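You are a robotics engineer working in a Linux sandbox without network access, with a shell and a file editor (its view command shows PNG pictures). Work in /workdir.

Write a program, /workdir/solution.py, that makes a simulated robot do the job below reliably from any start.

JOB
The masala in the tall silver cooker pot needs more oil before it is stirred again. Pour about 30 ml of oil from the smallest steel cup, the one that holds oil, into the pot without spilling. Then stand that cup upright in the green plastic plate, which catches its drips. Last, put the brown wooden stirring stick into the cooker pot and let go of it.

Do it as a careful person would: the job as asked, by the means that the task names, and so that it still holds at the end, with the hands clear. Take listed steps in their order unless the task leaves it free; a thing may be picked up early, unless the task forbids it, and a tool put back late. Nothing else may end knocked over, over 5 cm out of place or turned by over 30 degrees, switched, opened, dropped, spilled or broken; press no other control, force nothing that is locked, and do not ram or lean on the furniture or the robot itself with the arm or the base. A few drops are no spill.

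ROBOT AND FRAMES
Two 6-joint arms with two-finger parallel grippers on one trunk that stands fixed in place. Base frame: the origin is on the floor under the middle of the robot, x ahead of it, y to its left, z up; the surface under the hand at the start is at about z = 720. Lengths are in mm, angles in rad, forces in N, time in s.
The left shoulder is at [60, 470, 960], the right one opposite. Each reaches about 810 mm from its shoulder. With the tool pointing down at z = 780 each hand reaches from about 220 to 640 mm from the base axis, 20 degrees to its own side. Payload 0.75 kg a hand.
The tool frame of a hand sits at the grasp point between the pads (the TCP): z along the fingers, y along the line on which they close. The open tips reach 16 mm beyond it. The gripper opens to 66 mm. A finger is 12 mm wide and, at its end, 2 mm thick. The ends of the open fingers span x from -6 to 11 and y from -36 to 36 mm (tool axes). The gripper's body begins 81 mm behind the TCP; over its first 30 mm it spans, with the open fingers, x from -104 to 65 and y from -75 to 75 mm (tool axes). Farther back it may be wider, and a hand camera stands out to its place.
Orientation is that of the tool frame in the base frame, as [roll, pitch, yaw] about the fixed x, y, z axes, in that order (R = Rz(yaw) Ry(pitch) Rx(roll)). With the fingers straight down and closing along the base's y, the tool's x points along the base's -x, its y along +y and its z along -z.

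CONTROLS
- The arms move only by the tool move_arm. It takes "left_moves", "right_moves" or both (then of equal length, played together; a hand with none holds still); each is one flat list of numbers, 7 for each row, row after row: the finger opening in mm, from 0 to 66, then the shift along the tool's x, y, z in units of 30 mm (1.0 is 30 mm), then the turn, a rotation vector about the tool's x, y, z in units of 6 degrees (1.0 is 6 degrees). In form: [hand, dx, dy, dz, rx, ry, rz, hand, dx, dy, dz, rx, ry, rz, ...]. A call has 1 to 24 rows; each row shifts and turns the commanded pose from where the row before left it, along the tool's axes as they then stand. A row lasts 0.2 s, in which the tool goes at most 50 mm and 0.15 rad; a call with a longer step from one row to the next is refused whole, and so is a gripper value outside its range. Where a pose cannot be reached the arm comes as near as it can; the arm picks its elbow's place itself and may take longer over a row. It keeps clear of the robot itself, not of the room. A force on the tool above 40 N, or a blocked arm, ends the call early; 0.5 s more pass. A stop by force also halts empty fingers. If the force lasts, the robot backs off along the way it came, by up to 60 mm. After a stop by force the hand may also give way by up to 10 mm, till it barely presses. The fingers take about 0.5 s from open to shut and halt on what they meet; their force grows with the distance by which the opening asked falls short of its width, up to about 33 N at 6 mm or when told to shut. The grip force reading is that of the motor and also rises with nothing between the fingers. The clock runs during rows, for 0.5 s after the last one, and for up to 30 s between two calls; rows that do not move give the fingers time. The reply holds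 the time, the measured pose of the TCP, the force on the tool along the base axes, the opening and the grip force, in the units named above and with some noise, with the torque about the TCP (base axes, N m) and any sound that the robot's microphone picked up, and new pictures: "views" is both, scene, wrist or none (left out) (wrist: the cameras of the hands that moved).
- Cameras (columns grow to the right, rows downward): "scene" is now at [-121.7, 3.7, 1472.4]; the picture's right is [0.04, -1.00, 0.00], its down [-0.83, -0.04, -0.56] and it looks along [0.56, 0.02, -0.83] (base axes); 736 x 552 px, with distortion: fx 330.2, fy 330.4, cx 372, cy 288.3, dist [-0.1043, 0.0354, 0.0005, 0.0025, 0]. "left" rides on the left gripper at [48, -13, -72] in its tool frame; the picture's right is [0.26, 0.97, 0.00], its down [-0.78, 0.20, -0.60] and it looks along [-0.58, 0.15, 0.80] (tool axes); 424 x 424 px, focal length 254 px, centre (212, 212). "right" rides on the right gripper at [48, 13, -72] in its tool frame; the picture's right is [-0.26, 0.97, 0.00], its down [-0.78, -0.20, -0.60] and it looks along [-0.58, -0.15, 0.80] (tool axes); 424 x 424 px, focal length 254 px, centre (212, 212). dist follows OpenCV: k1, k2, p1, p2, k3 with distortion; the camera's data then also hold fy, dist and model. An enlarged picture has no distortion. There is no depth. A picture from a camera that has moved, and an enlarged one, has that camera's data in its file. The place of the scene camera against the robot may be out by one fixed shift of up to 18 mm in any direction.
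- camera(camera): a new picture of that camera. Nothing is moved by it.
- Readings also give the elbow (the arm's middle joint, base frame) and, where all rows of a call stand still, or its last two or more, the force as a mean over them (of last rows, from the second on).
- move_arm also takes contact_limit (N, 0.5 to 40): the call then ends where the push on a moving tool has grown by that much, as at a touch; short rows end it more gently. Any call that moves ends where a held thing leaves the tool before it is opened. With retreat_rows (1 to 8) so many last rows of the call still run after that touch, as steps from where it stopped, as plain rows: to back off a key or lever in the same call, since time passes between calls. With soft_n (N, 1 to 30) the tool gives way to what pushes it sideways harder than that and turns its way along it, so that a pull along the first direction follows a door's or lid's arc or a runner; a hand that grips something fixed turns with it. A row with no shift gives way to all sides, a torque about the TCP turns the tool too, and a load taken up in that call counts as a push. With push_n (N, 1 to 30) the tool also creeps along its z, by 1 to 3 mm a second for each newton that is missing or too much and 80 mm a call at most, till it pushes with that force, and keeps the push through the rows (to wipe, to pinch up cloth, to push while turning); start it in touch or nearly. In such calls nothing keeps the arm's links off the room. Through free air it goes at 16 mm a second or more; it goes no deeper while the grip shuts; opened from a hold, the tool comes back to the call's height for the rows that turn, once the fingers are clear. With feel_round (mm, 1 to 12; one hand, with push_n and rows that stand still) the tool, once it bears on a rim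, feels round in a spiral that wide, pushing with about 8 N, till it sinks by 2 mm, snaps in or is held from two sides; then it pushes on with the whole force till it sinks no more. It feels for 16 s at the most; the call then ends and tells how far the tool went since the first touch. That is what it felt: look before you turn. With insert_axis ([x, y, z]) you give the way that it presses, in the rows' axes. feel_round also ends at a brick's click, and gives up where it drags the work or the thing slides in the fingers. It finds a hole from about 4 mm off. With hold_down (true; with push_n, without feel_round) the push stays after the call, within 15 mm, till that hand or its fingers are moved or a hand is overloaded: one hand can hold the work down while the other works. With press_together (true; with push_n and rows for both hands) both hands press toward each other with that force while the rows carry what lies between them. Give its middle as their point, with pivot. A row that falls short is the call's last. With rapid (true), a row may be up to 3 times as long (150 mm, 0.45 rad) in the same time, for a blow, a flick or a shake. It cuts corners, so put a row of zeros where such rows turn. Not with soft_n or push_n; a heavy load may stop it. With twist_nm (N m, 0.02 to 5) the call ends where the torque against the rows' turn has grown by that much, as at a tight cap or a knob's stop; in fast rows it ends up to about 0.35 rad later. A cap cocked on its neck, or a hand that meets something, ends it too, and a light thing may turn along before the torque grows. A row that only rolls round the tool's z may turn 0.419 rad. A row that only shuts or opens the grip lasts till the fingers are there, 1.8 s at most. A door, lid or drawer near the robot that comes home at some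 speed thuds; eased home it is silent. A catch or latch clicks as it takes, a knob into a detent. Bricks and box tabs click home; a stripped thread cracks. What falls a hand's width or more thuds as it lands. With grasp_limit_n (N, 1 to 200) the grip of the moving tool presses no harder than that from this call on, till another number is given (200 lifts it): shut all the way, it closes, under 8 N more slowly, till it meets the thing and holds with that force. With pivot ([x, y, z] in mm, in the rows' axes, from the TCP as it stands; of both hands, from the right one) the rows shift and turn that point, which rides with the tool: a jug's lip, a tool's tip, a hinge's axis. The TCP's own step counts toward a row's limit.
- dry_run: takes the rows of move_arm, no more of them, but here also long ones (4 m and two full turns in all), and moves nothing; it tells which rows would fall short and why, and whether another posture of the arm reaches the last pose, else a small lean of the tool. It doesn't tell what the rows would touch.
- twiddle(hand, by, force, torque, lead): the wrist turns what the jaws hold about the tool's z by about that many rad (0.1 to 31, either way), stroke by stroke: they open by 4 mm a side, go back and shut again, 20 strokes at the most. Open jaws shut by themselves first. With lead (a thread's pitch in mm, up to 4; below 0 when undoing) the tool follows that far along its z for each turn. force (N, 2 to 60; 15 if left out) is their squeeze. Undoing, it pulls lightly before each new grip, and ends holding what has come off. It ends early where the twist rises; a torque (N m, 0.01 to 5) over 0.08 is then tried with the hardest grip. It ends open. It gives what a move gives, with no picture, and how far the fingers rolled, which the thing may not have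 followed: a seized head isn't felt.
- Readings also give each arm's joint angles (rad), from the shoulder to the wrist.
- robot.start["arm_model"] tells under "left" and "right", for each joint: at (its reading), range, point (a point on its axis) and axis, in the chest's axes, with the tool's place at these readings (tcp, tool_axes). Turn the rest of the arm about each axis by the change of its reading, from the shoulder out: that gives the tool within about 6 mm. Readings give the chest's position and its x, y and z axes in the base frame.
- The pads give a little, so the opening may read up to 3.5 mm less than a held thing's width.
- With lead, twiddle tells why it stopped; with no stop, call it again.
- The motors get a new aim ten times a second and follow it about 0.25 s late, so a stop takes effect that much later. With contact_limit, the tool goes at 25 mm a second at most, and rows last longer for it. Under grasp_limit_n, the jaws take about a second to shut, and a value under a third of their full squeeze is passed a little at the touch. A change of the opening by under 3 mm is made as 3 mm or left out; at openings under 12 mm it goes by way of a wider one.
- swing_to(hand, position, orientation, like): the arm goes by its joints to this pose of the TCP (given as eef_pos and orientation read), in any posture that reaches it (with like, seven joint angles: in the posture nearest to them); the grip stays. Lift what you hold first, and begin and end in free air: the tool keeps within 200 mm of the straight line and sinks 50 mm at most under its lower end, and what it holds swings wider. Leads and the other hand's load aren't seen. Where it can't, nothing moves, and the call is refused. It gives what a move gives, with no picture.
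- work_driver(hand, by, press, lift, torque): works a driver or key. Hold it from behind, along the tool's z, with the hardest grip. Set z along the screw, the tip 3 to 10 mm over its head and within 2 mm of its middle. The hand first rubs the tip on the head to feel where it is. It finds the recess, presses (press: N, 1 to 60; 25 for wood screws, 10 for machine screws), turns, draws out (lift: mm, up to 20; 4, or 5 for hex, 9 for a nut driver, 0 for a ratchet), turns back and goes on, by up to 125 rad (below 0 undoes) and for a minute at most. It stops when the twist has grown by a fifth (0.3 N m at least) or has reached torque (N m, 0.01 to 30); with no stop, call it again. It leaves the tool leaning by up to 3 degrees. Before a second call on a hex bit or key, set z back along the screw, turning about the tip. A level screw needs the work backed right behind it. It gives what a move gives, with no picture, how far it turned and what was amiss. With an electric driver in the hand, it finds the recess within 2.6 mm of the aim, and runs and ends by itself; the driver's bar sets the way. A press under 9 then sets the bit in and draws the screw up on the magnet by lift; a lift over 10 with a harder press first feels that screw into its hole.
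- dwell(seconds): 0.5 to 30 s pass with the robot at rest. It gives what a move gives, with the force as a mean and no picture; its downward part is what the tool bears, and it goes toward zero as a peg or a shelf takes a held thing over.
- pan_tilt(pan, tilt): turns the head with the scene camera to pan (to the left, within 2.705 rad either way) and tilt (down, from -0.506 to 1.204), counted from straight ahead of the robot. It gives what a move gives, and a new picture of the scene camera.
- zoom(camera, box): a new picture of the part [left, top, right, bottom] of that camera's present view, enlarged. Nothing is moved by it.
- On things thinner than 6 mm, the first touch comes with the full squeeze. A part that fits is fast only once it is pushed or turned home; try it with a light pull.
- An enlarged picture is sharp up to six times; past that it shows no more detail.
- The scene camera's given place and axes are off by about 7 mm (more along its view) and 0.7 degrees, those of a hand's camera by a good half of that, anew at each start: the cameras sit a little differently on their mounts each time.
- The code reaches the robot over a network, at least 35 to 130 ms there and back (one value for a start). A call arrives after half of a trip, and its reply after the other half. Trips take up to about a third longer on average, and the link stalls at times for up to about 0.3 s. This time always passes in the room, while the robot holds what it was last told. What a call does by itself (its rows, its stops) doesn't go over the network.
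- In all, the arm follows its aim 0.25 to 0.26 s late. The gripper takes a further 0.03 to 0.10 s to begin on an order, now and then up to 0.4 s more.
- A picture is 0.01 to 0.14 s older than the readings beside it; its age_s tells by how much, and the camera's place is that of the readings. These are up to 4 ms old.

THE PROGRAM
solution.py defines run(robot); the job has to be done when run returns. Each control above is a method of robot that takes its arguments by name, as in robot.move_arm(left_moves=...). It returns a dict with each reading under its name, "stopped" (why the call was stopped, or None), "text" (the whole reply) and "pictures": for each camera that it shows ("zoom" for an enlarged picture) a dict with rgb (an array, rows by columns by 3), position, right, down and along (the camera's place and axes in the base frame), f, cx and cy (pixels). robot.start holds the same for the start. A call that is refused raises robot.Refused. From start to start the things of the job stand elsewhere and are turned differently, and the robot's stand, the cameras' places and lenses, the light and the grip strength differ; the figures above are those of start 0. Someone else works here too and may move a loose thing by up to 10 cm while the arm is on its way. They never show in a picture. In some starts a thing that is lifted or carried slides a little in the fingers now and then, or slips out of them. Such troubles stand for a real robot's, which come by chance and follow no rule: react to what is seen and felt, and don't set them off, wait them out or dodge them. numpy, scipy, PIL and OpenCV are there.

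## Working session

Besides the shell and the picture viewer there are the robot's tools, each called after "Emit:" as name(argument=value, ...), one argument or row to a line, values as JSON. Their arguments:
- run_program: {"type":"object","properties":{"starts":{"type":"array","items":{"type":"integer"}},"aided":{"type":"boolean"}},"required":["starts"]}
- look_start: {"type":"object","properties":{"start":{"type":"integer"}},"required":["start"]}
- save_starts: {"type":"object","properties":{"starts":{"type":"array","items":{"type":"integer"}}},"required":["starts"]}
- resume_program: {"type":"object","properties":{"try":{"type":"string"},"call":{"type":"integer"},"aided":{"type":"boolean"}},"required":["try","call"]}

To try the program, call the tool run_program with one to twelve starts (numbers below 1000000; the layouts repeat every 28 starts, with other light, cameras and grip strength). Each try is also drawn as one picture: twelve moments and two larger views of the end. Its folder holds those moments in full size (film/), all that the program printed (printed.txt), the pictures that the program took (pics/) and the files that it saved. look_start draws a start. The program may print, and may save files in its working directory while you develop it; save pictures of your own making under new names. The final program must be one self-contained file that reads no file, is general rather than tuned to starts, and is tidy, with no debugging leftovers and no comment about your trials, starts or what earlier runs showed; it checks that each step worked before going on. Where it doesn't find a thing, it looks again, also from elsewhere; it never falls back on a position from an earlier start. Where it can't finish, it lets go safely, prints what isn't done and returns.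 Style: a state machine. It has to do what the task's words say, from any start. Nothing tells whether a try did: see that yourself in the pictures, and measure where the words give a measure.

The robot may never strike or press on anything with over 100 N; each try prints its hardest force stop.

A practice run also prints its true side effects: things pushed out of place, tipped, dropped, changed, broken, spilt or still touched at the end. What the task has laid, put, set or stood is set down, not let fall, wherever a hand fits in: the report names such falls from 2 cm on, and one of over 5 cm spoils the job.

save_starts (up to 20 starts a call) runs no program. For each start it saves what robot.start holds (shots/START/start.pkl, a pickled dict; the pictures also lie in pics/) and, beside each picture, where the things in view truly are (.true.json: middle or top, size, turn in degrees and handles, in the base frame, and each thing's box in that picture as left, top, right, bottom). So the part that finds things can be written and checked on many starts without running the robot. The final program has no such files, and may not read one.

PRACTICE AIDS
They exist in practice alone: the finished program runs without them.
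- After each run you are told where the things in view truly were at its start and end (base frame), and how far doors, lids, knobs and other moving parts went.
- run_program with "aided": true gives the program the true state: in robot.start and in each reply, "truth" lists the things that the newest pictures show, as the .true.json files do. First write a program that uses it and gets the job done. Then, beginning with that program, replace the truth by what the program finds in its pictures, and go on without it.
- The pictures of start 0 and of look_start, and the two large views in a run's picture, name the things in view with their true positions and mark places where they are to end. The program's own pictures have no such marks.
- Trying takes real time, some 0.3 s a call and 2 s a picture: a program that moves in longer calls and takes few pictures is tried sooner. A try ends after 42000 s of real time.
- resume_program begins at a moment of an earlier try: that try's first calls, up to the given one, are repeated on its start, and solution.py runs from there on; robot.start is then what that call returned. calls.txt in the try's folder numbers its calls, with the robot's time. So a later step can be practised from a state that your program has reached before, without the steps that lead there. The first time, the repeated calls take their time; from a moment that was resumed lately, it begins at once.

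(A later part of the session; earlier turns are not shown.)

```bash
cd /workdir && cat src/c_round.py src/d_stick.py
```

```text
# ------------------------------------------------------------------ round things

def circle(radius, height, count=90):
    angles = np.linspace(0, 2 * np.pi, count, endpoint=False)
    return np.stack([radius * np.cos(angles), radius * np.sin(angles), height + 0 * angles], 1)


def outward(pixels):
    """Outward normals of a closed convex curve in a picture."""
    along = unit(np.roll(pixels, -1, 0) - np.roll(pixels, 1, 0) + 1e-9)
    normals = np.stack([along[:, 1], -along[:, 0]], 1)
    return normals * np.sign(np.sum(normals * (pixels - pixels.mean(0))))


class Round:
    """A thing turned about an upright axis, known by the circular edges it shows.

    rings holds (radius, height, channel, inside): the channel falls outward across that edge,
    and an edge that lies inside is seen only through the mouth (radius, height).
    least holds the share of each ring that a good picture shows. Within the bore there is free room,
    and berth is the distance that a hand likes to keep.
    """

    def __init__(self, name, radius, height, bore, berth, rings, least, mouth=None):
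        self.name, self.radius, self.height, self.bore, self.berth = name, radius, height, bore, berth
        self.rings, self.least, self.mouth = rings, least, mouth

    def distance(self, pose, points):
        """How far points are from the wall of the upright thing, at least."""
        local = points - pose.p
        radius = norm(local[..., :2], axis=-1)
        return np.maximum(np.maximum(radius - self.radius, self.bore - radius), local[..., 2] - self.height)

    def seen_through_mouth(self, eye, points):
        radius, height = self.mouth
        share = (height - eye[2]) / (points[:, 2:] - eye[2])
        return norm((eye + share * (points - eye))[:, :2], axis=1) < radius - 0.5

    def search(self, view, near, span, scales=(1.0,), count=3):
        """The likeliest upright places within span of near, as (score, pose)."""
        rings = [ring for ring in self.rings if not ring[3]]
        cell = self.radius / 24
        middle = np.array([near[0], near[1], near[2] + self.height])
        slopes = {}
        for name in {ring[2] for ring in rings}:
            flat, points, shown = view.top_view(view.channel(name), middle, span + 1.3 * self.radius, cell)
            slope = np.array(np.gradient(gaussian_filter(flat, 0.7))[::-1])
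            slopes[name] = (slope / (norm(slope, axis=0) + 0.02) * shown).astype(np.float32)
        best, best_scale = np.full(points.shape[:2], -1.0), np.ones(points.shape[:2])
        half = int(26 * max(scales)) + 2
        grid = np.array(np.meshgrid(*[np.arange(-half, half + 1.0)] * 2))
        reach = norm(grid, axis=0) + 1e-6
        for scale in scales:
            score = 0
            for radius, _, name, _ in rings:
                band = np.exp(-0.5 * ((reach - radius * scale / cell) / 0.6) ** 2)
                for slope, kernel in zip(slopes[name], -grid / reach * band / band.sum() / len(rings)):
                    score = score + cv2.filter2D(slope, -1, kernel, borderType=cv2.BORDER_CONSTANT)
            best_scale[score > best] = scale
            best = np.maximum(best, score)
        best[norm(points - middle, axis=-1) > span] = -1
        found = []
        for _ in range(count):
            index = np.unravel_index(np.argmax(best), best.shape)
            top = view.pose.p + (points[index] - view.pose.p) / best_scale[index]
            found.append((best[index], Pose(top - self.height * UP)))
            best[norm(points - points[index], axis=-1) < 0.6 * self.radius] = -1
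        return found

    def fit(self, view, pose, reaches=(8, 4, 2.5), lean=rad(6), slack=30.0):
        """Fit the pose to the picture's edges; lean and slack say how far its axis and height are trusted.

        An inside ring may seem larger or smaller, as it does under oil.
        Gives the pose and, for each ring, the share of it that was found.
        """
        first, x = pose, np.zeros(6)
        points = np.vstack([circle(radius, height) for radius, height, _, _ in self.rings])
        inside = np.repeat([ring[3] for ring in self.rings], len(points) // len(self.rings))

        def moved(x):
            R = turn(first.R @ [x[3], x[4], 0]) @ first.R
            return Pose(first.p + x[:3] + self.height * (first.axis - R[:, 2]), R)

        def outline(x):
            return view.project(moved(x).to_outer(points + np.outer(inside, x[5] * UP)))

        for reach in reaches:
            parts = []
            for ring, pixels in zip(self.rings, np.split(outline(x), len(self.rings))):
                normals = outward(pixels)
                parts.append((normals, *view.edges(ring[2], pixels, normals, reach)))
            normals, found, good = (np.concatenate(part) for part in zip(*parts))
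            if inside.any():
                good &= ~inside | self.seen_through_mouth(moved(x).to_inner(view.pose.p), points)

            def misses(x):
                return np.sum((outline(x) - found) * normals, 1)

            def doubts(x):
                return 0.3 * np.r_[x[3:5] / lean, x[:3] @ first.axis / slack, x[5] / 3]

            x = least_squares(lambda x: np.r_[misses(x)[good], doubts(x)], x, loss="cauchy", f_scale=reach / 6,
                              x_scale=[1, 1, 3, 0.03, 0.03, 3], max_nfev=25).x
        return moved(x), (good & (abs(misses(x)) < 1.0)).reshape(len(self.rings), -1).mean(1)

    def recognise(self, view, guess, hidden=0.0):
        """The thing's place at the height of the guess, if it is seen near it; that share of it may be hidden."""
        pose, shares = self.fit(view, guess, reaches=(10, 5, 2.5), lean=rad(3))
        log(self.name, "recognise", pose.p, deg(angle_between(pose.axis, UP)), shares)  #DBG
        upright = angle_between(pose.axis, UP) < rad(14) and abs(pose.p - guess.p)[2] < 70
        if not upright or np.any(shares < np.multiply(self.least, 1 - hidden)):
            return None
        return Pose(view.at_height(pose.to_outer(self.height * UP), guess.p[2] + self.height) - self.height * UP)


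CUP = Round("oil cup", 33.0, 62.0, bore=-33.0, berth=25.0, mouth=(28.96, 59.4), least=(0.7, 0.55, 0.0),
            rings=[(33.0, 62.0, "light", False), (28.96, 59.4, "dark", False), (22.44, 7.0, "yellow", True)])
POT = Round("cooker pot", 110.0, 135.0, bore=92.0, berth=25.0, mouth=(95.3, 134.0), least=(0.2, 0.2, 0.55, 0.0),
            rings=[(110.0, 135.0, "light", False), (105.4, 135.0, "light", False), (95.3, 134.0, "dark", False),
                   (90.4, 8.0, "light", True)])
PLATE = Round("green plate", 80.0, 19.0, bore=50.0, berth=14.0, least=(0.6,), rings=[(80.0, 18.0, "green", False)])
POT_FLOOR, PLATE_FLOOR = 7.0, 3.0


# ------------------------------------------------------------------ the stick

class Stick:
    """The wooden stick. Its frame lies in its middle, x toward the handle's end, z up when it lies flat."""

    name, radius, height = "stirring stick", 100.0, 9.0
    lying = TABLE + height / 2
    FLAT, LOOSE, HELD = (40, 40, 30, 1e-3, 1e-3, 0.3), (30, 30, 4, 0.02, 0.02, 0.3), (10, 2, 3, 0.05, 0.1, 0.05)

    def __init__(self):
        x, across = np.linspace(-95, 95, 64), np.linspace(-0.25, 0.25, 8)
        sides = [np.stack([x, side * self.width(x) / 2, 0 * x], 1) for side in (-1, 1)]
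        ends = [np.stack([0 * across + end, across * self.width(end), 0 * across], 1) for end in (-99.5, 99.5)]
        self.outline = np.vstack(sides + ends)
        self.facing = np.repeat([[0, -1, 0], [0, 1, 0], [-1, 0, 0], [1, 0, 0]], [len(p) for p in sides + ends], 0)

    @staticmethod
    def width(x):
        return np.interp(x, [-100, -50, -8, 100], [24, 24, 13, 16])

    def search(self, view, near, span, scales=(1.0,), count=3):
        """The likeliest flat poses within span of near, as (score, pose)."""
        cell = 2.5
        middle = np.array([near[0], near[1], self.lying])
        flat, points, shown = view.top_view(view.channel("brown"), middle, span + 130, cell)
        x, y = np.meshgrid(*[np.arange(-48, 49) * cell] * 2)
        best = np.full(flat.shape, -1.0)
        shape = np.zeros(flat.shape + (2,))
        for scale, yaw in product(scales, rad(np.arange(0, 360, 4))):
            along, across = (x * np.cos(yaw) + y * np.sin(yaw)) / scale, (y * np.cos(yaw) - x * np.sin(yaw)) / scale
            outside = np.maximum(abs(along) - self.radius, abs(across) - self.width(along) / 2 - 2)
            body, border = outside < 0, (outside > 1) & (outside < 9)
            kernel = body / body.sum() - border / border.sum()
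            score = cv2.filter2D(flat * shown, -1, kernel, borderType=cv2.BORDER_CONSTANT)
            shape[score > best] = scale, yaw
            best = np.maximum(best, score)
        best[norm(points - middle, axis=-1) > span] = -1
        found = []
        for _ in range(count):
            index = np.unravel_index(np.argmax(best), best.shape)
            scale, yaw = shape[index]
            found.append((best[index], Pose(view.pose.p + (points[index] - view.pose.p) / scale, about_z(yaw))))
            best[norm(points - points[index], axis=-1) < self.radius] = -1
        return found

    def fit(self, view, pose, slack, reaches=(8, 4, 2.5)):
        """Fit the outline to the picture; slack says how far the pose may shift along and turn about its axes.

        Gives the pose and the share found of the outline in view.
        """
        eye = pose.to_inner(view.pose.p)
        turned_to_eye = np.sum((eye - self.outline) * self.facing, 1) > 0
        points = self.outline + np.outer(np.where(turned_to_eye, -1, 1), UP * np.sign(eye[2]) * (self.height / 2 - 1))
        x = np.zeros(6)

        def moved(x):
            return pose @ Pose(x[:3], turn(x[3:]))

        def seen(x, shift=0):
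            return view.project(moved(x).to_outer(points + shift))

        for reach in reaches:
            pixels = seen(x)
            normals = unit(seen(x, np.cross(self.facing, UP)) - pixels + 1e-9)[:, ::-1] * [1, -1]
            normals *= np.sign(np.sum(normals * (seen(x, self.facing) - pixels), 1))[:, None]
            found, good = view.edges("red", pixels, normals, reach, least=0.03)

            def misses(x):
                return np.sum((seen(x) - found) * normals, 1)

            x = least_squares(lambda x: np.r_[misses(x)[good], x / slack], x, loss="soft_l1", f_scale=reach / 5,
                              x_scale=slack, max_nfev=25).x
        return moved(x), np.sum(good & (abs(misses(x)) < 1.5)) / max(view.shows(seen(x)).sum(), 40)

    def recognise(self, view, guess, hidden=0.0):
        """The stick's pose on the counter, if it lies near the guess either way round; that share may be hidden."""
        pose, share = max((self.fit(view, Pose(guess.p, guess.R @ about_z(half)), self.FLAT) for half in (0, np.pi)),
                          key=lambda result: result[1])
        log("stick recognise", pose.p, deg(azimuth_of(pose.R[:, 0])), share)  #DBG
        if share < 0.8 * (1 - hidden) or abs(pose.p[2] - self.lying) > 70:
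            return None
        return Pose(view.at_height(pose.p, self.lying), about_z(azimuth_of(pose.R[:, 0])))

    def in_pot(self, pot, azimuth, pitch, back=0.0, up=0.0):
        """The pose with the blade on the pot's floor and the handle raised toward azimuth, shifted back and up."""
        height = POT_FLOOR + self.radius * np.sin(pitch) + self.height / 2 * np.cos(pitch)
        return Pose(pot.p + back * level(azimuth) + (height + up) * UP, about_z(azimuth) @ about_y(-pitch))

    def find_in_pot(self, view, pot):
        """The stick's pose if it is seen leaning in the pot."""
        spine = np.outer(np.linspace(-90, 90, 30), [1, 0, 0])
        flank = np.outer(self.width(spine[:, 0]) / 2 + 7, [0, 1, 0])

        def likeness(pose):
            middle, left, right = (view.sample("red", view.project(pose.to_outer(spine + k * flank))) for k in (0, -1, 1))
            return np.clip(middle - np.maximum(left, right), -0.3, 0.3).mean()

        guess = max((self.in_pot(pot, rad(azimuth), rad(pitch), back).shifted(aside * level(rad(azimuth + 90)))
                     for azimuth, (pitch, back), aside in product(range(0, 360, 4), ((24, 0), (32, 8), (48, 40)),
                                                                  range(-30, 31, 10))), key=likeness)
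        pose, share = self.fit(view, guess, (20, 20, 10, 0.3, 0.1, 0.1), reaches=(10, 5, 2.5))
        log("stick in pot", likeness(guess), pose.p - pot.p, deg(np.arcsin(pose.R[2, 0])), share)  #DBG
        return pose if likeness(guess) > 0.1 and share > 0.4 else None


STICK = Stick()
```

```bash
cd /workdir && cat src/e_oil.py src/f_arm.py src/g_scene.py
```

```text
# ------------------------------------------------------------------ oil

CUP_FLOOR, MENISCUS = 1.2, 1.3


def cup_wall(height):
    """The cup's inner radius."""
    return 26.35 + 0.076 * (height - 27.5)


def oil_below(surface, tilt=0.0):
    """Millilitres in the cup under a plane that meets its axis at that height, the cup being tilted."""
    heights = np.arange(CUP_FLOOR + 0.05, CUP.mouth[1], 0.1)
    radius = cup_wall(heights) + 0.2
    edge = np.clip((heights - surface) / (np.tan(tilt) + 1e-6) / radius, -1, 1)
    return np.sum(radius ** 2 * (np.arccos(edge) - edge * np.sqrt(1 - edge ** 2))) * 0.1 / 1000


def oil_kept(tilt):
    """Millilitres that stay in the cup at a tilt."""
    radius, height = CUP.mouth
    return oil_below(height - radius * np.tan(tilt) + 1.4 / np.cos(tilt), tilt)


def tilt_keeping(volume):
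    """The tilt at which that many millilitres stay in the cup."""
    low, high = rad(5), rad(88)
    volume = np.clip(volume, oil_kept(high) + 0.01, oil_kept(low) - 0.01)
    return brentq(lambda tilt: oil_kept(tilt) - volume, low, high)


def read_oil(view, cup):
    """From the ring where the oil meets the upright cup's wall: millilitres, the true vertical, the share found."""
    angles = np.linspace(0, 2 * np.pi, 120, endpoint=False)
    around = np.stack([np.cos(angles), np.sin(angles)], 1)

    def wall_points(heights):
        return np.concatenate([around * cup_wall(heights)[..., None], heights[..., None]], -1)

    def ring(x):
        return wall_points(x[0] + around @ x[1:] * cup_wall(x[0]))

    heights = np.arange(0, 52, 0.5)
    pixels = view.project(cup.to_outer(wall_points(np.outer(heights, np.ones(len(angles))))))
    normals = outward(pixels[len(heights) // 2])
    inner, outer = (view.sample("olive", pixels + k * normals) for k in (-1.2, 1.2))
    fall = np.clip(inner - outer, -0.1, 0.1)
    expected = (cup.R.T @ UP)[:2] * -1
    best_score, x = -np.inf, None
    for slope in np.stack(np.meshgrid(*[np.arange(-0.12, 0.121, 0.02)] * 2), -1).reshape(-1, 2) + expected:
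        rows = np.arange(len(heights))[:, None] + np.rint(around @ slope * 26 / 0.5).astype(int)
        score = fall[np.clip(rows, 0, len(heights) - 1), np.arange(len(angles))].mean(1)
        if score.max() > best_score:
            best_score, x = score.max(), np.r_[heights[score.argmax()], slope]
    for reach in (3, 2):
        found, good = view.edges("olive", view.project(cup.to_outer(ring(x))), normals, reach, least=0.012)
        good &= CUP.seen_through_mouth(cup.to_inner(view.pose.p), ring(x))

        def misses(x):
            return np.sum((view.project(cup.to_outer(ring(x))) - found) * normals, 1)

        x = least_squares(lambda x: np.r_[misses(x)[good], x[1:] - expected], x,
                          loss="cauchy", f_scale=0.5, x_scale=[1, 0.04, 0.04]).x
    share = np.mean(good & (abs(misses(x)) < 1))
    return oil_below(x[0] - MENISCUS), cup.R @ unit(np.r_[-x[1:], 1]), share


# ------------------------------------------------------------------ arms

JOINT_RANGE = np.array([[-3.054, 3.054], [-1.815, 1.222], [0.035, 3.107],
                        [-3.054, 3.054], [-1.833, 2.199], [-3.054, 3.054]])
UPPER_ARM, FOREARM, HAND_LENGTH, ELBOW_OFFSET = 305.9, 300.0, 200.0, 0.1974
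FULL_OPEN, EASY_REACH, CLEAR_HEIGHT = 66.0, 582.0, TABLE + 220


class Setback(Exception):
    """A step has not worked."""


def polyline(*corners):
    return np.vstack([np.linspace(a, b, int(norm(np.subtract(a, b)) / 12) + 2) for a, b in zip(corners, corners[1:])])


def mirrored(points):
    return np.vstack([points, points * [1, -1, 1]])


# Edges of the hand in tool axes: the rail, the cameras on both sides of it, and the half-open fingers.
HAND_BODY = mirrored(np.vstack([
    polyline([27, 0, -81], [27, 75, -81], [-27, 75, -81], [-27, 0, -81]),
    polyline([27, 75, -111], [-27, 75, -111]),
    polyline([52, 0, -67], [52, 28, -67], [69, 28, -84], [69, 0, -84]),
    polyline([-106, 0, -94], [-106, 23, -94], [-119, 23, -121], [-119, 0, -121]),
    polyline([-106, 23, -94], [-65, 23, -113])]))
HAND_FINGERS = mirrored(np.vstack([polyline([8, 23, 17], [28, 62, -81]), polyline([-2, 21, 17], [-32, 30, -70])]))


def finger_outline():
    """Points on the outline of the open fingers (tool axes), the outline's direction there, and the finger's side."""
    points, along, sides = [], [], []
    for side in (-1, 1):
        back, front = np.array([7.8, 33 * side, 17.1]), np.array([-1.95, 33 * side, 17.1])
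        outer = back + [0, 2.5 * side, 0]
        back_edge, front_edge = np.array([0.208, 0.414 * side, -1]), np.array([-0.349, 0.095 * side, -1])
        for a, b, count in ((outer + 2 * back_edge, outer + 30 * back_edge, 30),
                            (0.9 * front + 0.1 * back, 0.15 * front + 0.85 * back, 8),
                            (front + 50 * front_edge, front + 2 * front_edge, 40)):
            points.append(np.linspace(a, b, count))
            along.append(np.tile(unit(b - a), (count, 1)))
            sides += [side] * count
    return np.vstack(points), np.vstack(along), np.array(sides)


def fit_mount(picture, mount):
    """Where a hand camera truly sits in the tool frame, from the outline of the open fingers, and the share found."""
    points, along, sides = finger_outline()
    view = View(picture, mount)
    pixels = view.project(points)
    tangents = unit(view.project(points + along) - pixels)
    normals = np.stack([tangents[:, 1], -tangents[:, 0]], 1) * sides[:, None]
    down, right = np.gradient(gaussian_filter(view.channel("light"), 1.7))
    across = np.arange(-12.0, 12.1)
    best_score, x = -np.inf, np.zeros(6)
    for depth in np.arange(-13.5, 14, 1.5):
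        shifts = np.stack([*np.meshgrid(across, across), np.full((len(across),) * 2, depth)], -1).reshape(-1, 3) @ mount.R.T
        u, v = np.moveaxis(np.clip(np.rint(view.project(points - shifts[:, None])), 0, view.size - 1).astype(int), -1, 0)
        score = np.clip(right[v, u] * normals[:, 0] + down[v, u] * normals[:, 1], -0.04, 0.04).mean(1)
        if score.max() > best_score:
            best_score, x[:3] = score.max(), shifts[score.argmax()]

    def outline(x):
        view.pose = Pose(mount.p + x[:3], turn(x[3:]) @ mount.R)
        return view.project(points)

    for reach in (5, 3):
        found, good = view.edges("dark", outline(x), normals, reach)
        x = least_squares(lambda x: np.r_[np.sum((outline(x) - found) * normals, 1)[good], x[:3] / 10, deg(x[3:])],
                          x, loss="cauchy", f_scale=0.5, x_scale=[1, 1, 1, 0.01, 0.01, 0.01]).x
    share = np.mean(good & (abs(np.sum((outline(x) - found) * normals, 1)) < 1))
    return view.pose, share


class Arm:
    """One arm. Its poses are the motors' readings turned by `lean`, the error of orientation last seen."""

    def __init__(self, robot, side):
        self.robot, self.side = robot, side
        self.sign = 1 if side == "right" else -1
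        self.shoulder = np.array([60.0, -470.0 * self.sign, 960.0])
        self.rest = Pose(self.shoulder + [250, 0, 120], aim(0, np.pi / 2))
        self.lean = np.eye(3)
        self.asked = FULL_OPEN
        self.note(robot.start)
        picture = robot.start["pictures"][side]
        self.given_mount = self.read.inverse() @ camera_pose(picture)
        self.mount, share = fit_mount(picture, self.given_mount)
        log(side, "mount share", share, self.mount.p - self.given_mount.p)  #DBG
        if share < 0.5:
            self.mount = self.given_mount

    def note(self, reply):
        self.read = Pose(reply[self.side + "_eef_pos"],
                         Rotation.from_euler("xyz", reply[self.side + "_orientation"]).as_matrix())
        self.opening = reply[self.side + "_opening"]
        self.reply = reply  #DBG
        return reply["stopped"]

    @property
    def pose(self):
        return Pose(self.read.p, self.lean @ self.read.R)

    def as_read(self, pose):
        return Pose(pose.p, self.lean.T @ pose.R)

    def radial(self, point):
        return azimuth_of(point - self.shoulder)

    # Kinematics. The wrist is always bent the same way, so any two postures can be joined joint by joint.

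    def solve(self, pose):
        """The joint angles that come nearest to a pose, and how much farther the arm could stretch."""
        pose = self.as_read(pose)
        wrist = pose.p - HAND_LENGTH * pose.axis - self.shoulder
        reach, heading = np.clip(norm(wrist), 20, UPPER_ARM + FOREARM - 0.1), azimuth_of(wrist)
        slope = np.arctan2(norm(wrist[:2]), wrist[2])
        upper = slope - np.arccos((UPPER_ARM ** 2 + reach ** 2 - FOREARM ** 2) / (2 * UPPER_ARM * reach)) - ELBOW_OFFSET
        fore = slope + np.arccos((FOREARM ** 2 + reach ** 2 - UPPER_ARM ** 2) / (2 * FOREARM * reach))
        M = (about_z(heading) @ about_y(fore)).T @ pose.R
        joints = [heading, upper, fore - upper,
                  np.arctan2(M[1, 2], M[0, 2]), np.arccos(np.clip(M[2, 2], -1, 1)), np.arctan2(M[2, 1], -M[2, 0])]
        return np.array(joints), UPPER_ARM + FOREARM - norm(wrist)

    def pose_at(self, joints):
        heading, upper, elbow, twist, bend, roll = joints
        fore = about_z(heading) @ about_y(upper + elbow)
        R = fore @ about_z(twist) @ about_y(bend) @ about_z(roll)
        elbow_place = self.shoulder + UPPER_ARM * about_z(heading) @ about_y(upper + ELBOW_OFFSET) @ UP
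        return Pose(elbow_place + FOREARM * fore[:, 2] + HAND_LENGTH * R[:, 2], self.lean @ R)

    def raised(self, pose, height):
        """The pose at that height, drawn toward the shoulder if it would be out of easy reach."""
        pose = pose.shifted((height - pose.p[2]) * UP)
        wrist = pose.p - HAND_LENGTH * pose.axis - self.shoulder
        excess = norm(wrist[:2]) - np.sqrt(max(EASY_REACH ** 2 - wrist[2] ** 2, 0))
        return pose.shifted(-max(excess, 0) * level(azimuth_of(wrist)))

    def ease(self, poses, things, load=None):
        """How well the arm can go straight through the poses: 1 with room to spare, below 0 if it cannot.

        things holds (kind, pose) for what stands about, and load the points of a held thing in tool axes.
        """
        path = [a.toward(b, share) for a, b in zip(poses, poses[1:]) for share in (0, 1 / 3, 2 / 3)] + [poses[-1]]
        joints, stretch = (np.array(part) for part in zip(*map(self.solve, path)))
        if np.any(abs(np.diff(joints, axis=0)) > np.pi):
            return -9.0
        body = np.array([pose.to_outer(HAND_BODY) for pose in path])
        whole = np.vstack([HAND_BODY, HAND_FINGERS] + ([] if load is None else [load]))
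        whole = np.array([pose.to_outer(whole) for pose in path])
        rooms = [np.min(joints - JOINT_RANGE[:, 0]) / rad(14), np.min(JOINT_RANGE[:, 1] - joints) / rad(14),
                 (joints[:, 4].min() - rad(6)) / rad(16), (stretch.min() - 3) / 20, (body[..., 2].min() - TABLE - 5) / 25]
        rooms += [kind.distance(pose, whole).min() / kind.berth for kind, pose in things]
        return min(*rooms, 1.0)

    # Looking

    def look(self):
        picture = self.robot.camera(camera=self.side)["pictures"][self.side]
        self.read = camera_pose(picture) @ self.given_mount.inverse()
        return View(picture, self.pose @ self.mount)

    def viewpoint(self, target, distance):
        """The steepest pose in easy reach from which the hand camera faces a target at that distance."""
        for dip in rad(np.arange(95, 50, -5)):
            R = aim(self.radial(target) + self.sign * 0.2, dip)
            pose = Pose(target - R @ (self.mount.p + distance * self.mount.axis), R)
            if norm(pose.p - HAND_LENGTH * pose.axis - self.shoulder) < EASY_REACH:
                break
        return self.raised(pose, pose.p[2])

    def set_vertical(self, direction):
        """Correct `lean` so that a direction known to be vertical is so."""
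        self.lean = shortest_turn(self.lean.T @ direction, UP)

    def set_upright(self, thing):
        """Correct `lean` by a thing that stands upright; gives the thing's corrected place."""
        in_hand = self.pose.inverse() @ thing
        self.set_vertical(thing.axis)
        return Pose((self.pose @ in_hand).p)

    # Moving

    def follow(self, poses, **options):
        """Play one row for each pose. A stop is a setback, unless a touch was asked for."""
        rows, last = [], self.read
        for pose in map(self.as_read, poses):
            step = last.inverse() @ pose
            rows.append([self.asked, *(step.p / 30), *(deg(turn_vector(step.R)) / 6)])
            last = pose
        for first in range(0, len(rows), 24):
            moves = [float(value) for row in rows[first:first + 24] for value in row]
            stopped = self.note(self.robot.move_arm(**{self.side + "_moves": moves}, **options))
            if stopped:
                log("STOPPED", stopped, self.reply[self.side + "_force"], self.read.p)  #DBG
                if "contact_limit" in options:
                    return
                raise Setback(f"the {self.side} arm was stopped: {stopped}")

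    def move(self, *poses, step=30.0, swing=0.09, **options):
        """Go through the poses on straight lines, easing in and out, by at most step and swing a row."""
        stations = [self.pose, *poses]
        gaps = [a.gap(b) for a, b in zip(stations, stations[1:])]
        marks = np.cumsum([0] + [max(shift / step, angle / swing, 1e-6) for shift, angle in gaps])
        count = int(np.ceil(marks[-1])) + (2 if marks[-1] > 0.5 else 0)
        pace = np.minimum(np.minimum(np.arange(1, count + 1), np.arange(count, 0, -1)), 2.2)
        pace = np.cumsum(pace) / pace.sum() * marks[-1]
        legs = np.minimum(np.searchsorted(marks, pace), len(gaps)) - 1
        rows = [stations[k].toward(stations[k + 1], (mark - marks[k]) / (marks[k + 1] - marks[k]))
                for k, mark in zip(legs, pace)]
        for first in range(0, len(rows), 24):
            self.follow(rows[first:first + 24], **options)

    def travel(self, pose, step=40.0):
        """Go to a pose joint by joint, which never winds the wrist against its stops."""
        start, end = self.solve(self.pose)[0], self.solve(pose)[0]
        self.move(*[self.pose_at(joints) for joints in np.linspace(start, end, 25)[1:]], step=step, swing=0.12)

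    def settle(self, pose, within=1.5, tries=6, **options):
        """Go to a pose, working against the joints' friction until the readings agree with it."""
        for _ in range(tries):
            shift, angle = self.pose.gap(pose)
            if shift < within and angle < within * 0.008:
                break
            self.move(pose, **options)

    def touch_down(self, pose, depth):
        """Sink along the vertical through a pose, by at most depth, until something bears the hand."""
        lowest = self.pose.p[2] - depth
        while self.pose.p[2] > lowest:
            height = self.pose.p[2]
            self.move(pose.shifted((height - 12 - pose.p[2]) * UP), step=4, contact_limit=9)
            log("touch", self.pose.p, height - self.pose.p[2], self.reply[self.side + "_force"])  #DBG
            if height - self.pose.p[2] < 2.0:
                return
        raise Setback(f"the {self.side} hand has met nothing on its way down")

    def grip(self, opening, rows=4):
        self.asked = opening
        self.follow([self.pose] * rows)

    def wait(self, seconds):
        self.note(self.robot.dwell(seconds=seconds))

    def park(self):
        """Rise, and leave the scene camera a free view of the counter."""
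        if self.pose.gap(self.rest)[0] > 40:
            self.rise()
            self.lean = np.eye(3)
            self.travel(self.rest)

    def rise(self):
        if self.pose.p[2] < CLEAR_HEIGHT - 20:
            self.move(self.raised(self.pose, CLEAR_HEIGHT))

    def back_out(self, distance):
        self.move(self.pose.shifted(-distance * self.pose.axis), step=15)


# ------------------------------------------------------------------ the scene camera

COUNTER, COUNTER_SPAN = np.array([400.0, 0.0, TABLE]), 750.0
SCALES = np.arange(0.84, 1.2, 0.04)


class Scene:
    """The scene camera. Its places are all off by much the same amount, so they are best used as differences."""

    def __init__(self, robot):
        self.robot = robot
        self.pan, self.wide = None, None

    def overview(self, pan=0.0):
        if pan == self.pan:
            reply = self.robot.camera(camera="scene")
        else:
            reply = self.robot.pan_tilt(pan=pan, tilt=0.95)
        self.pan, self.wide = pan, View(reply["pictures"]["scene"])
        return self.wide

    def close_up(self, point, radius):
        """An enlarged picture of a ball round the point, or None if that is out of view."""
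        pixel = self.wide.project(point)
        if not self.wide.shows(pixel):
            return None
        half = max(radius * self.wide.focal[0] / self.wide.pose.to_inner(point)[2], 46) * np.array([4 / 3, 1])
        half = np.minimum(half, self.wide.size / 2)
        pixel = np.clip(pixel, half, self.wide.size - half)
        box = [int(value) for value in (*(pixel - half), *(pixel + half))]
        return View(self.robot.zoom(camera="scene", box=box)["pictures"]["zoom"])

    def find_near(self, kind, place, span=130.0, hidden=0.0):
        """The thing's pose if it is within span of a place, else None."""
        view = self.close_up(place.p + 0.5 * kind.height * UP, span + kind.radius)
        return view and find_in(view, kind, place.p, span, hidden=hidden)

    def find(self, kind, reachable):
        """Search the whole counter, turning the head if need be."""
        for pan in (0.0, 0.45, -0.45):
            for score, guess in kind.search(self.overview(pan), COUNTER, COUNTER_SPAN, count=6):
                if score > 0.2 and reachable(guess.p):
                    pose = self.find_near(kind, guess, span=50.0, hidden=0.25 if pan else 0.0)
                    if pose:
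                        return pose
        return None


def find_in(view, kind, near, span, scales=(1.0,), hidden=0.0):
    """The pose of a thing that a picture shows within span of near, else None."""
    for score, guess in kind.search(view, near, span, scales, count=2):
        pose = kind.recognise(view, guess, hidden) if score > 0.12 else None
        if pose:
            return pose
    return None
```

```bash
cd /workdir && cat src/h_plans.py src/z_debug.py
```

```text
# ------------------------------------------------------------------ plans

def merit(option):
    ease, cost, _ = option
    return ease - cost - (ease < 0)


def best_of(options, what):
    """The best plan out of (ease, cost, plan)."""
    ease, _, plan = max(options, key=merit)
    log("plan", what, "ease", ease, "cost", _)  #DBG
    if ease < 0:
        raise Setback(f"there is no safe way to {what}")
    return plan


def overhang(pose, limit):
    """How far the hand's body reaches beyond a line toward the crowded back of the counter."""
    return max(pose.to_outer(HAND_BODY)[:, 0].max() - limit, 0)


# The cup is held low on its wall, from behind and above, with the hand camera looking into it.
CUP_GRIP = Pose([-8, 0, 26], aim(0, rad(50), np.pi))
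CUP_APPROACH = ((30, 150), (40, 85), (35, 55), (17, 25), (0, 0))
CARRY_HEIGHT = TABLE + POT.height + 50


def cup_grip(cup, heading, back=0.0, up=0.0):
    return Pose(cup.p - back * level(heading) + up * UP, about_z(heading)) @ CUP_GRIP


def plan_cup_heading(arm, cup, things):
    """The best heading for the hand to take or leave the cup at a place."""
    def plans():
        for offset in range(8, 65, 4):
            heading = arm.radial(cup.p) + rad(offset)
            path = [cup_grip(cup, heading, *stage) for stage in CUP_APPROACH]
            path.append(arm.raised(path[-1], CARRY_HEIGHT + CUP_GRIP.p[2]))
            yield arm.ease(path, things), abs(offset - 28) / 100 + overhang(path[-2], max(cup.p[0] + 30, 480)) / 60, heading

    return best_of(plans(), "reach the cup's place")


class Tipping:
    """Tips the held cup about a spot over the pot, toward the side that the hand leaves free."""

    def __init__(self, arm, pot, nearer, higher, lip, offset):
        radial = arm.radial(pot.p)
        self.spot = pot.p + (POT.height + higher) * UP - nearer * level(radial)
        self.lip, self.heading = lip, radial + offset

    def cup(self, tilt):
        R = turn(tilt * np.cross(UP, level(self.lip)))
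        R = about_z(self.heading - azimuth_of(R @ CUP_GRIP.axis)) @ R
        return Pose(self.spot - 38 * R[:, 2], R)


def plan_tipping(arm, pot, steepest):
    def plans():
        for nearer, higher, lip, offset in product((15, 30), (60, 78), (55, 68, 80), (14, 20, 28, 36)):
            tipping = Tipping(arm, pot, nearer, higher, rad(lip), rad(offset))
            path = [tipping.cup(tilt) @ CUP_GRIP for tilt in np.linspace(0, steepest, 5)]
            cost = (nearer - 15) / 150 + (higher - 60) / 150 + (lip - 55) / 150 + abs(offset - 20) / 150
            yield arm.ease(path, [(POT, pot)]), cost, tipping

    return best_of(plans(), "pour into the pot")


# Ways for the stick into the pot, as (pitch in degrees, back, up); the last stage is common to all.
ENTRIES = (((40, 0, 155), (40, 0, 80), (37, 0, 30)),
           ((55, 0, 150), (50, 0, 70), (42, 0, 25)),
           ((8, 50, 160), (36, 30, 75), (38, 0, 45)))
STICK_AT_REST = (35, 0, 0)
STICK_APPROACH = (110, 50, 22)


def stick_grip(stick, along, pitch, side, flip):
    """The hand with its fingertips on the counter round the handle, along from the stick's middle.

    It leans back over the handle by pitch and aside by side; flip puts the hand camera on the blade's side.
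    """
    R = about_x(side) @ about_y(pitch) @ about_x(np.pi) @ about_z(np.pi * flip)
    sunk = -min((R @ [x, y, 17.1])[2] for x in (-2, 8) for y in (-8, 8))
    tips = R @ [3, 0, 13]
    return stick @ Pose([along - tips[0], -tips[1], sunk - STICK.height / 2], R)


def stick_path(stages, pot, azimuth, in_hand):
    return [STICK.in_pot(pot, azimuth, rad(pitch), back, up) @ in_hand.inverse() for pitch, back, up in stages]


def entry_plans(arm, pot, in_hand, turns):
    """Ways to lay the stick into the pot, held as it is, as (ease, cost, (stages, azimuth of the handle))."""
    handle_forward = in_hand.R[0, 0] < 0
    for (rank, entry), offset in product(enumerate(ENTRIES), turns):
        azimuth = arm.radial(pot.p) + rad(offset) + (0 if handle_forward else np.pi)
        stages = (*entry, STICK_AT_REST)
        path = stick_path(stages, pot, azimuth, in_hand)
        ends = np.array([pose.to_outer(in_hand.to_outer(polyline([-100, 0, 0], [100, 0, 0]))) for pose in path])
        ease = min(arm.ease(path, [(POT, pot)]), POT.distance(pot, ends).min() / 8)
        yield ease, rank / 20 + abs(offset) / 200, (stages, azimuth)


def plan_entry(arm, pot, in_hand):
    return best_of(entry_plans(arm, pot, in_hand, range(-165, 166, 15)), "lay the stick into the pot")


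def stick_grips(arm, stick, pot, places):
    """Ways to take the stick at these places along it, as (ease, cost, grip); see stick_grip."""
    for along, pitch, side, flip in product(places, range(-24, 46, 6), (0, -10, 10), (0, 1)):
        grip = (along, rad(pitch), rad(side), flip)
        pose = stick_grip(stick, *grip)
        ease = arm.ease([pose.shifted(-STICK_APPROACH[0] * pose.axis), pose], [(POT, pot)])
        cost = abs(along - places[0]) / 100 + abs(pitch - (0 if flip else 30)) / 300 + abs(side) / 30 + 0.15 * flip
        yield ease, cost + overhang(pose, 600) / 500, grip


def plan_stick_grip(arm, stick, pot):
    """The grip that suits both taking the stick and laying it into the pot, or None if the pot is in the way."""
    def with_entry(ease, cost, grip):
        entries = entry_plans(arm, pot, stick_grip(stick, *grip).inverse() @ stick, (0, -45, 45, -135, 135))
        entry_ease, entry_cost, _ = max(entries, key=merit)
        return min(ease, entry_ease), cost + entry_cost, grip

    grips = sorted(stick_grips(arm, stick, pot, (68, 80)), key=merit)[-40:]
    if grips[-1][0] < 0.6 and norm(stick.to_outer([68, 0, 0]) - pot.p) < 2 * POT.radius:
        return None
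    return best_of([with_entry(*option) for option in grips], "take the stick")




import pickle
np.set_printoptions(precision=1, suppress=True, linewidth=220)
def log(*a):
    print(*[("%.2f" % x) if isinstance(x, float) else (np.array2string(x, precision=2) if isinstance(x, np.ndarray) and abs(x).max() <= 1 else x) for x in a])
def keep(name, view, **extra):
    pickle.dump(dict(picture=view.picture, p=view.pose.p, R=view.pose.R, **extra), open(name + '.pkl', 'wb'))
def tru(job, kind):
    r = max((job.left.reply, job.right.reply), key=lambda r: r["clock"])
    for t in r.get("truth") or []:
        if kind.name.split()[0] in t["name"] and kind.name.split()[1] in t["name"]:
            return "TRUE %s yaw %s tilt %s z %s" % (t["centre"], t["yaw"], t["tilt"], t["foot_top_z"])
    return ""

_TRACK = {}
_LOG = []
def _track(robot):
    class Spy:
        Refused = robot.Refused
        start = robot.start
        def __getattr__(self, name): return getattr(robot, name)
        def move_arm(self, **kw):
            r = robot.move_arm(**kw)
            for side in ("left", "right"):
                if side + "_moves" in kw:
                    _LOG.append(dict(side=side, rows=np.reshape(kw[side + "_moves"], (-1, 7)), opts={k: v for k, v in kw.items() if "moves" not in k},
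                                     r={k: v for k, v in r.items() if k not in ("pictures", "text")}))
            return r
    return Spy()
_run = run
def run(robot):
    try:
        _run(_track(robot))
    finally:
        pickle.dump(dict(start={k: v for k, v in robot.start.items() if k != "pictures"}, log=_LOG), open("moves.pkl", "wb"))
```

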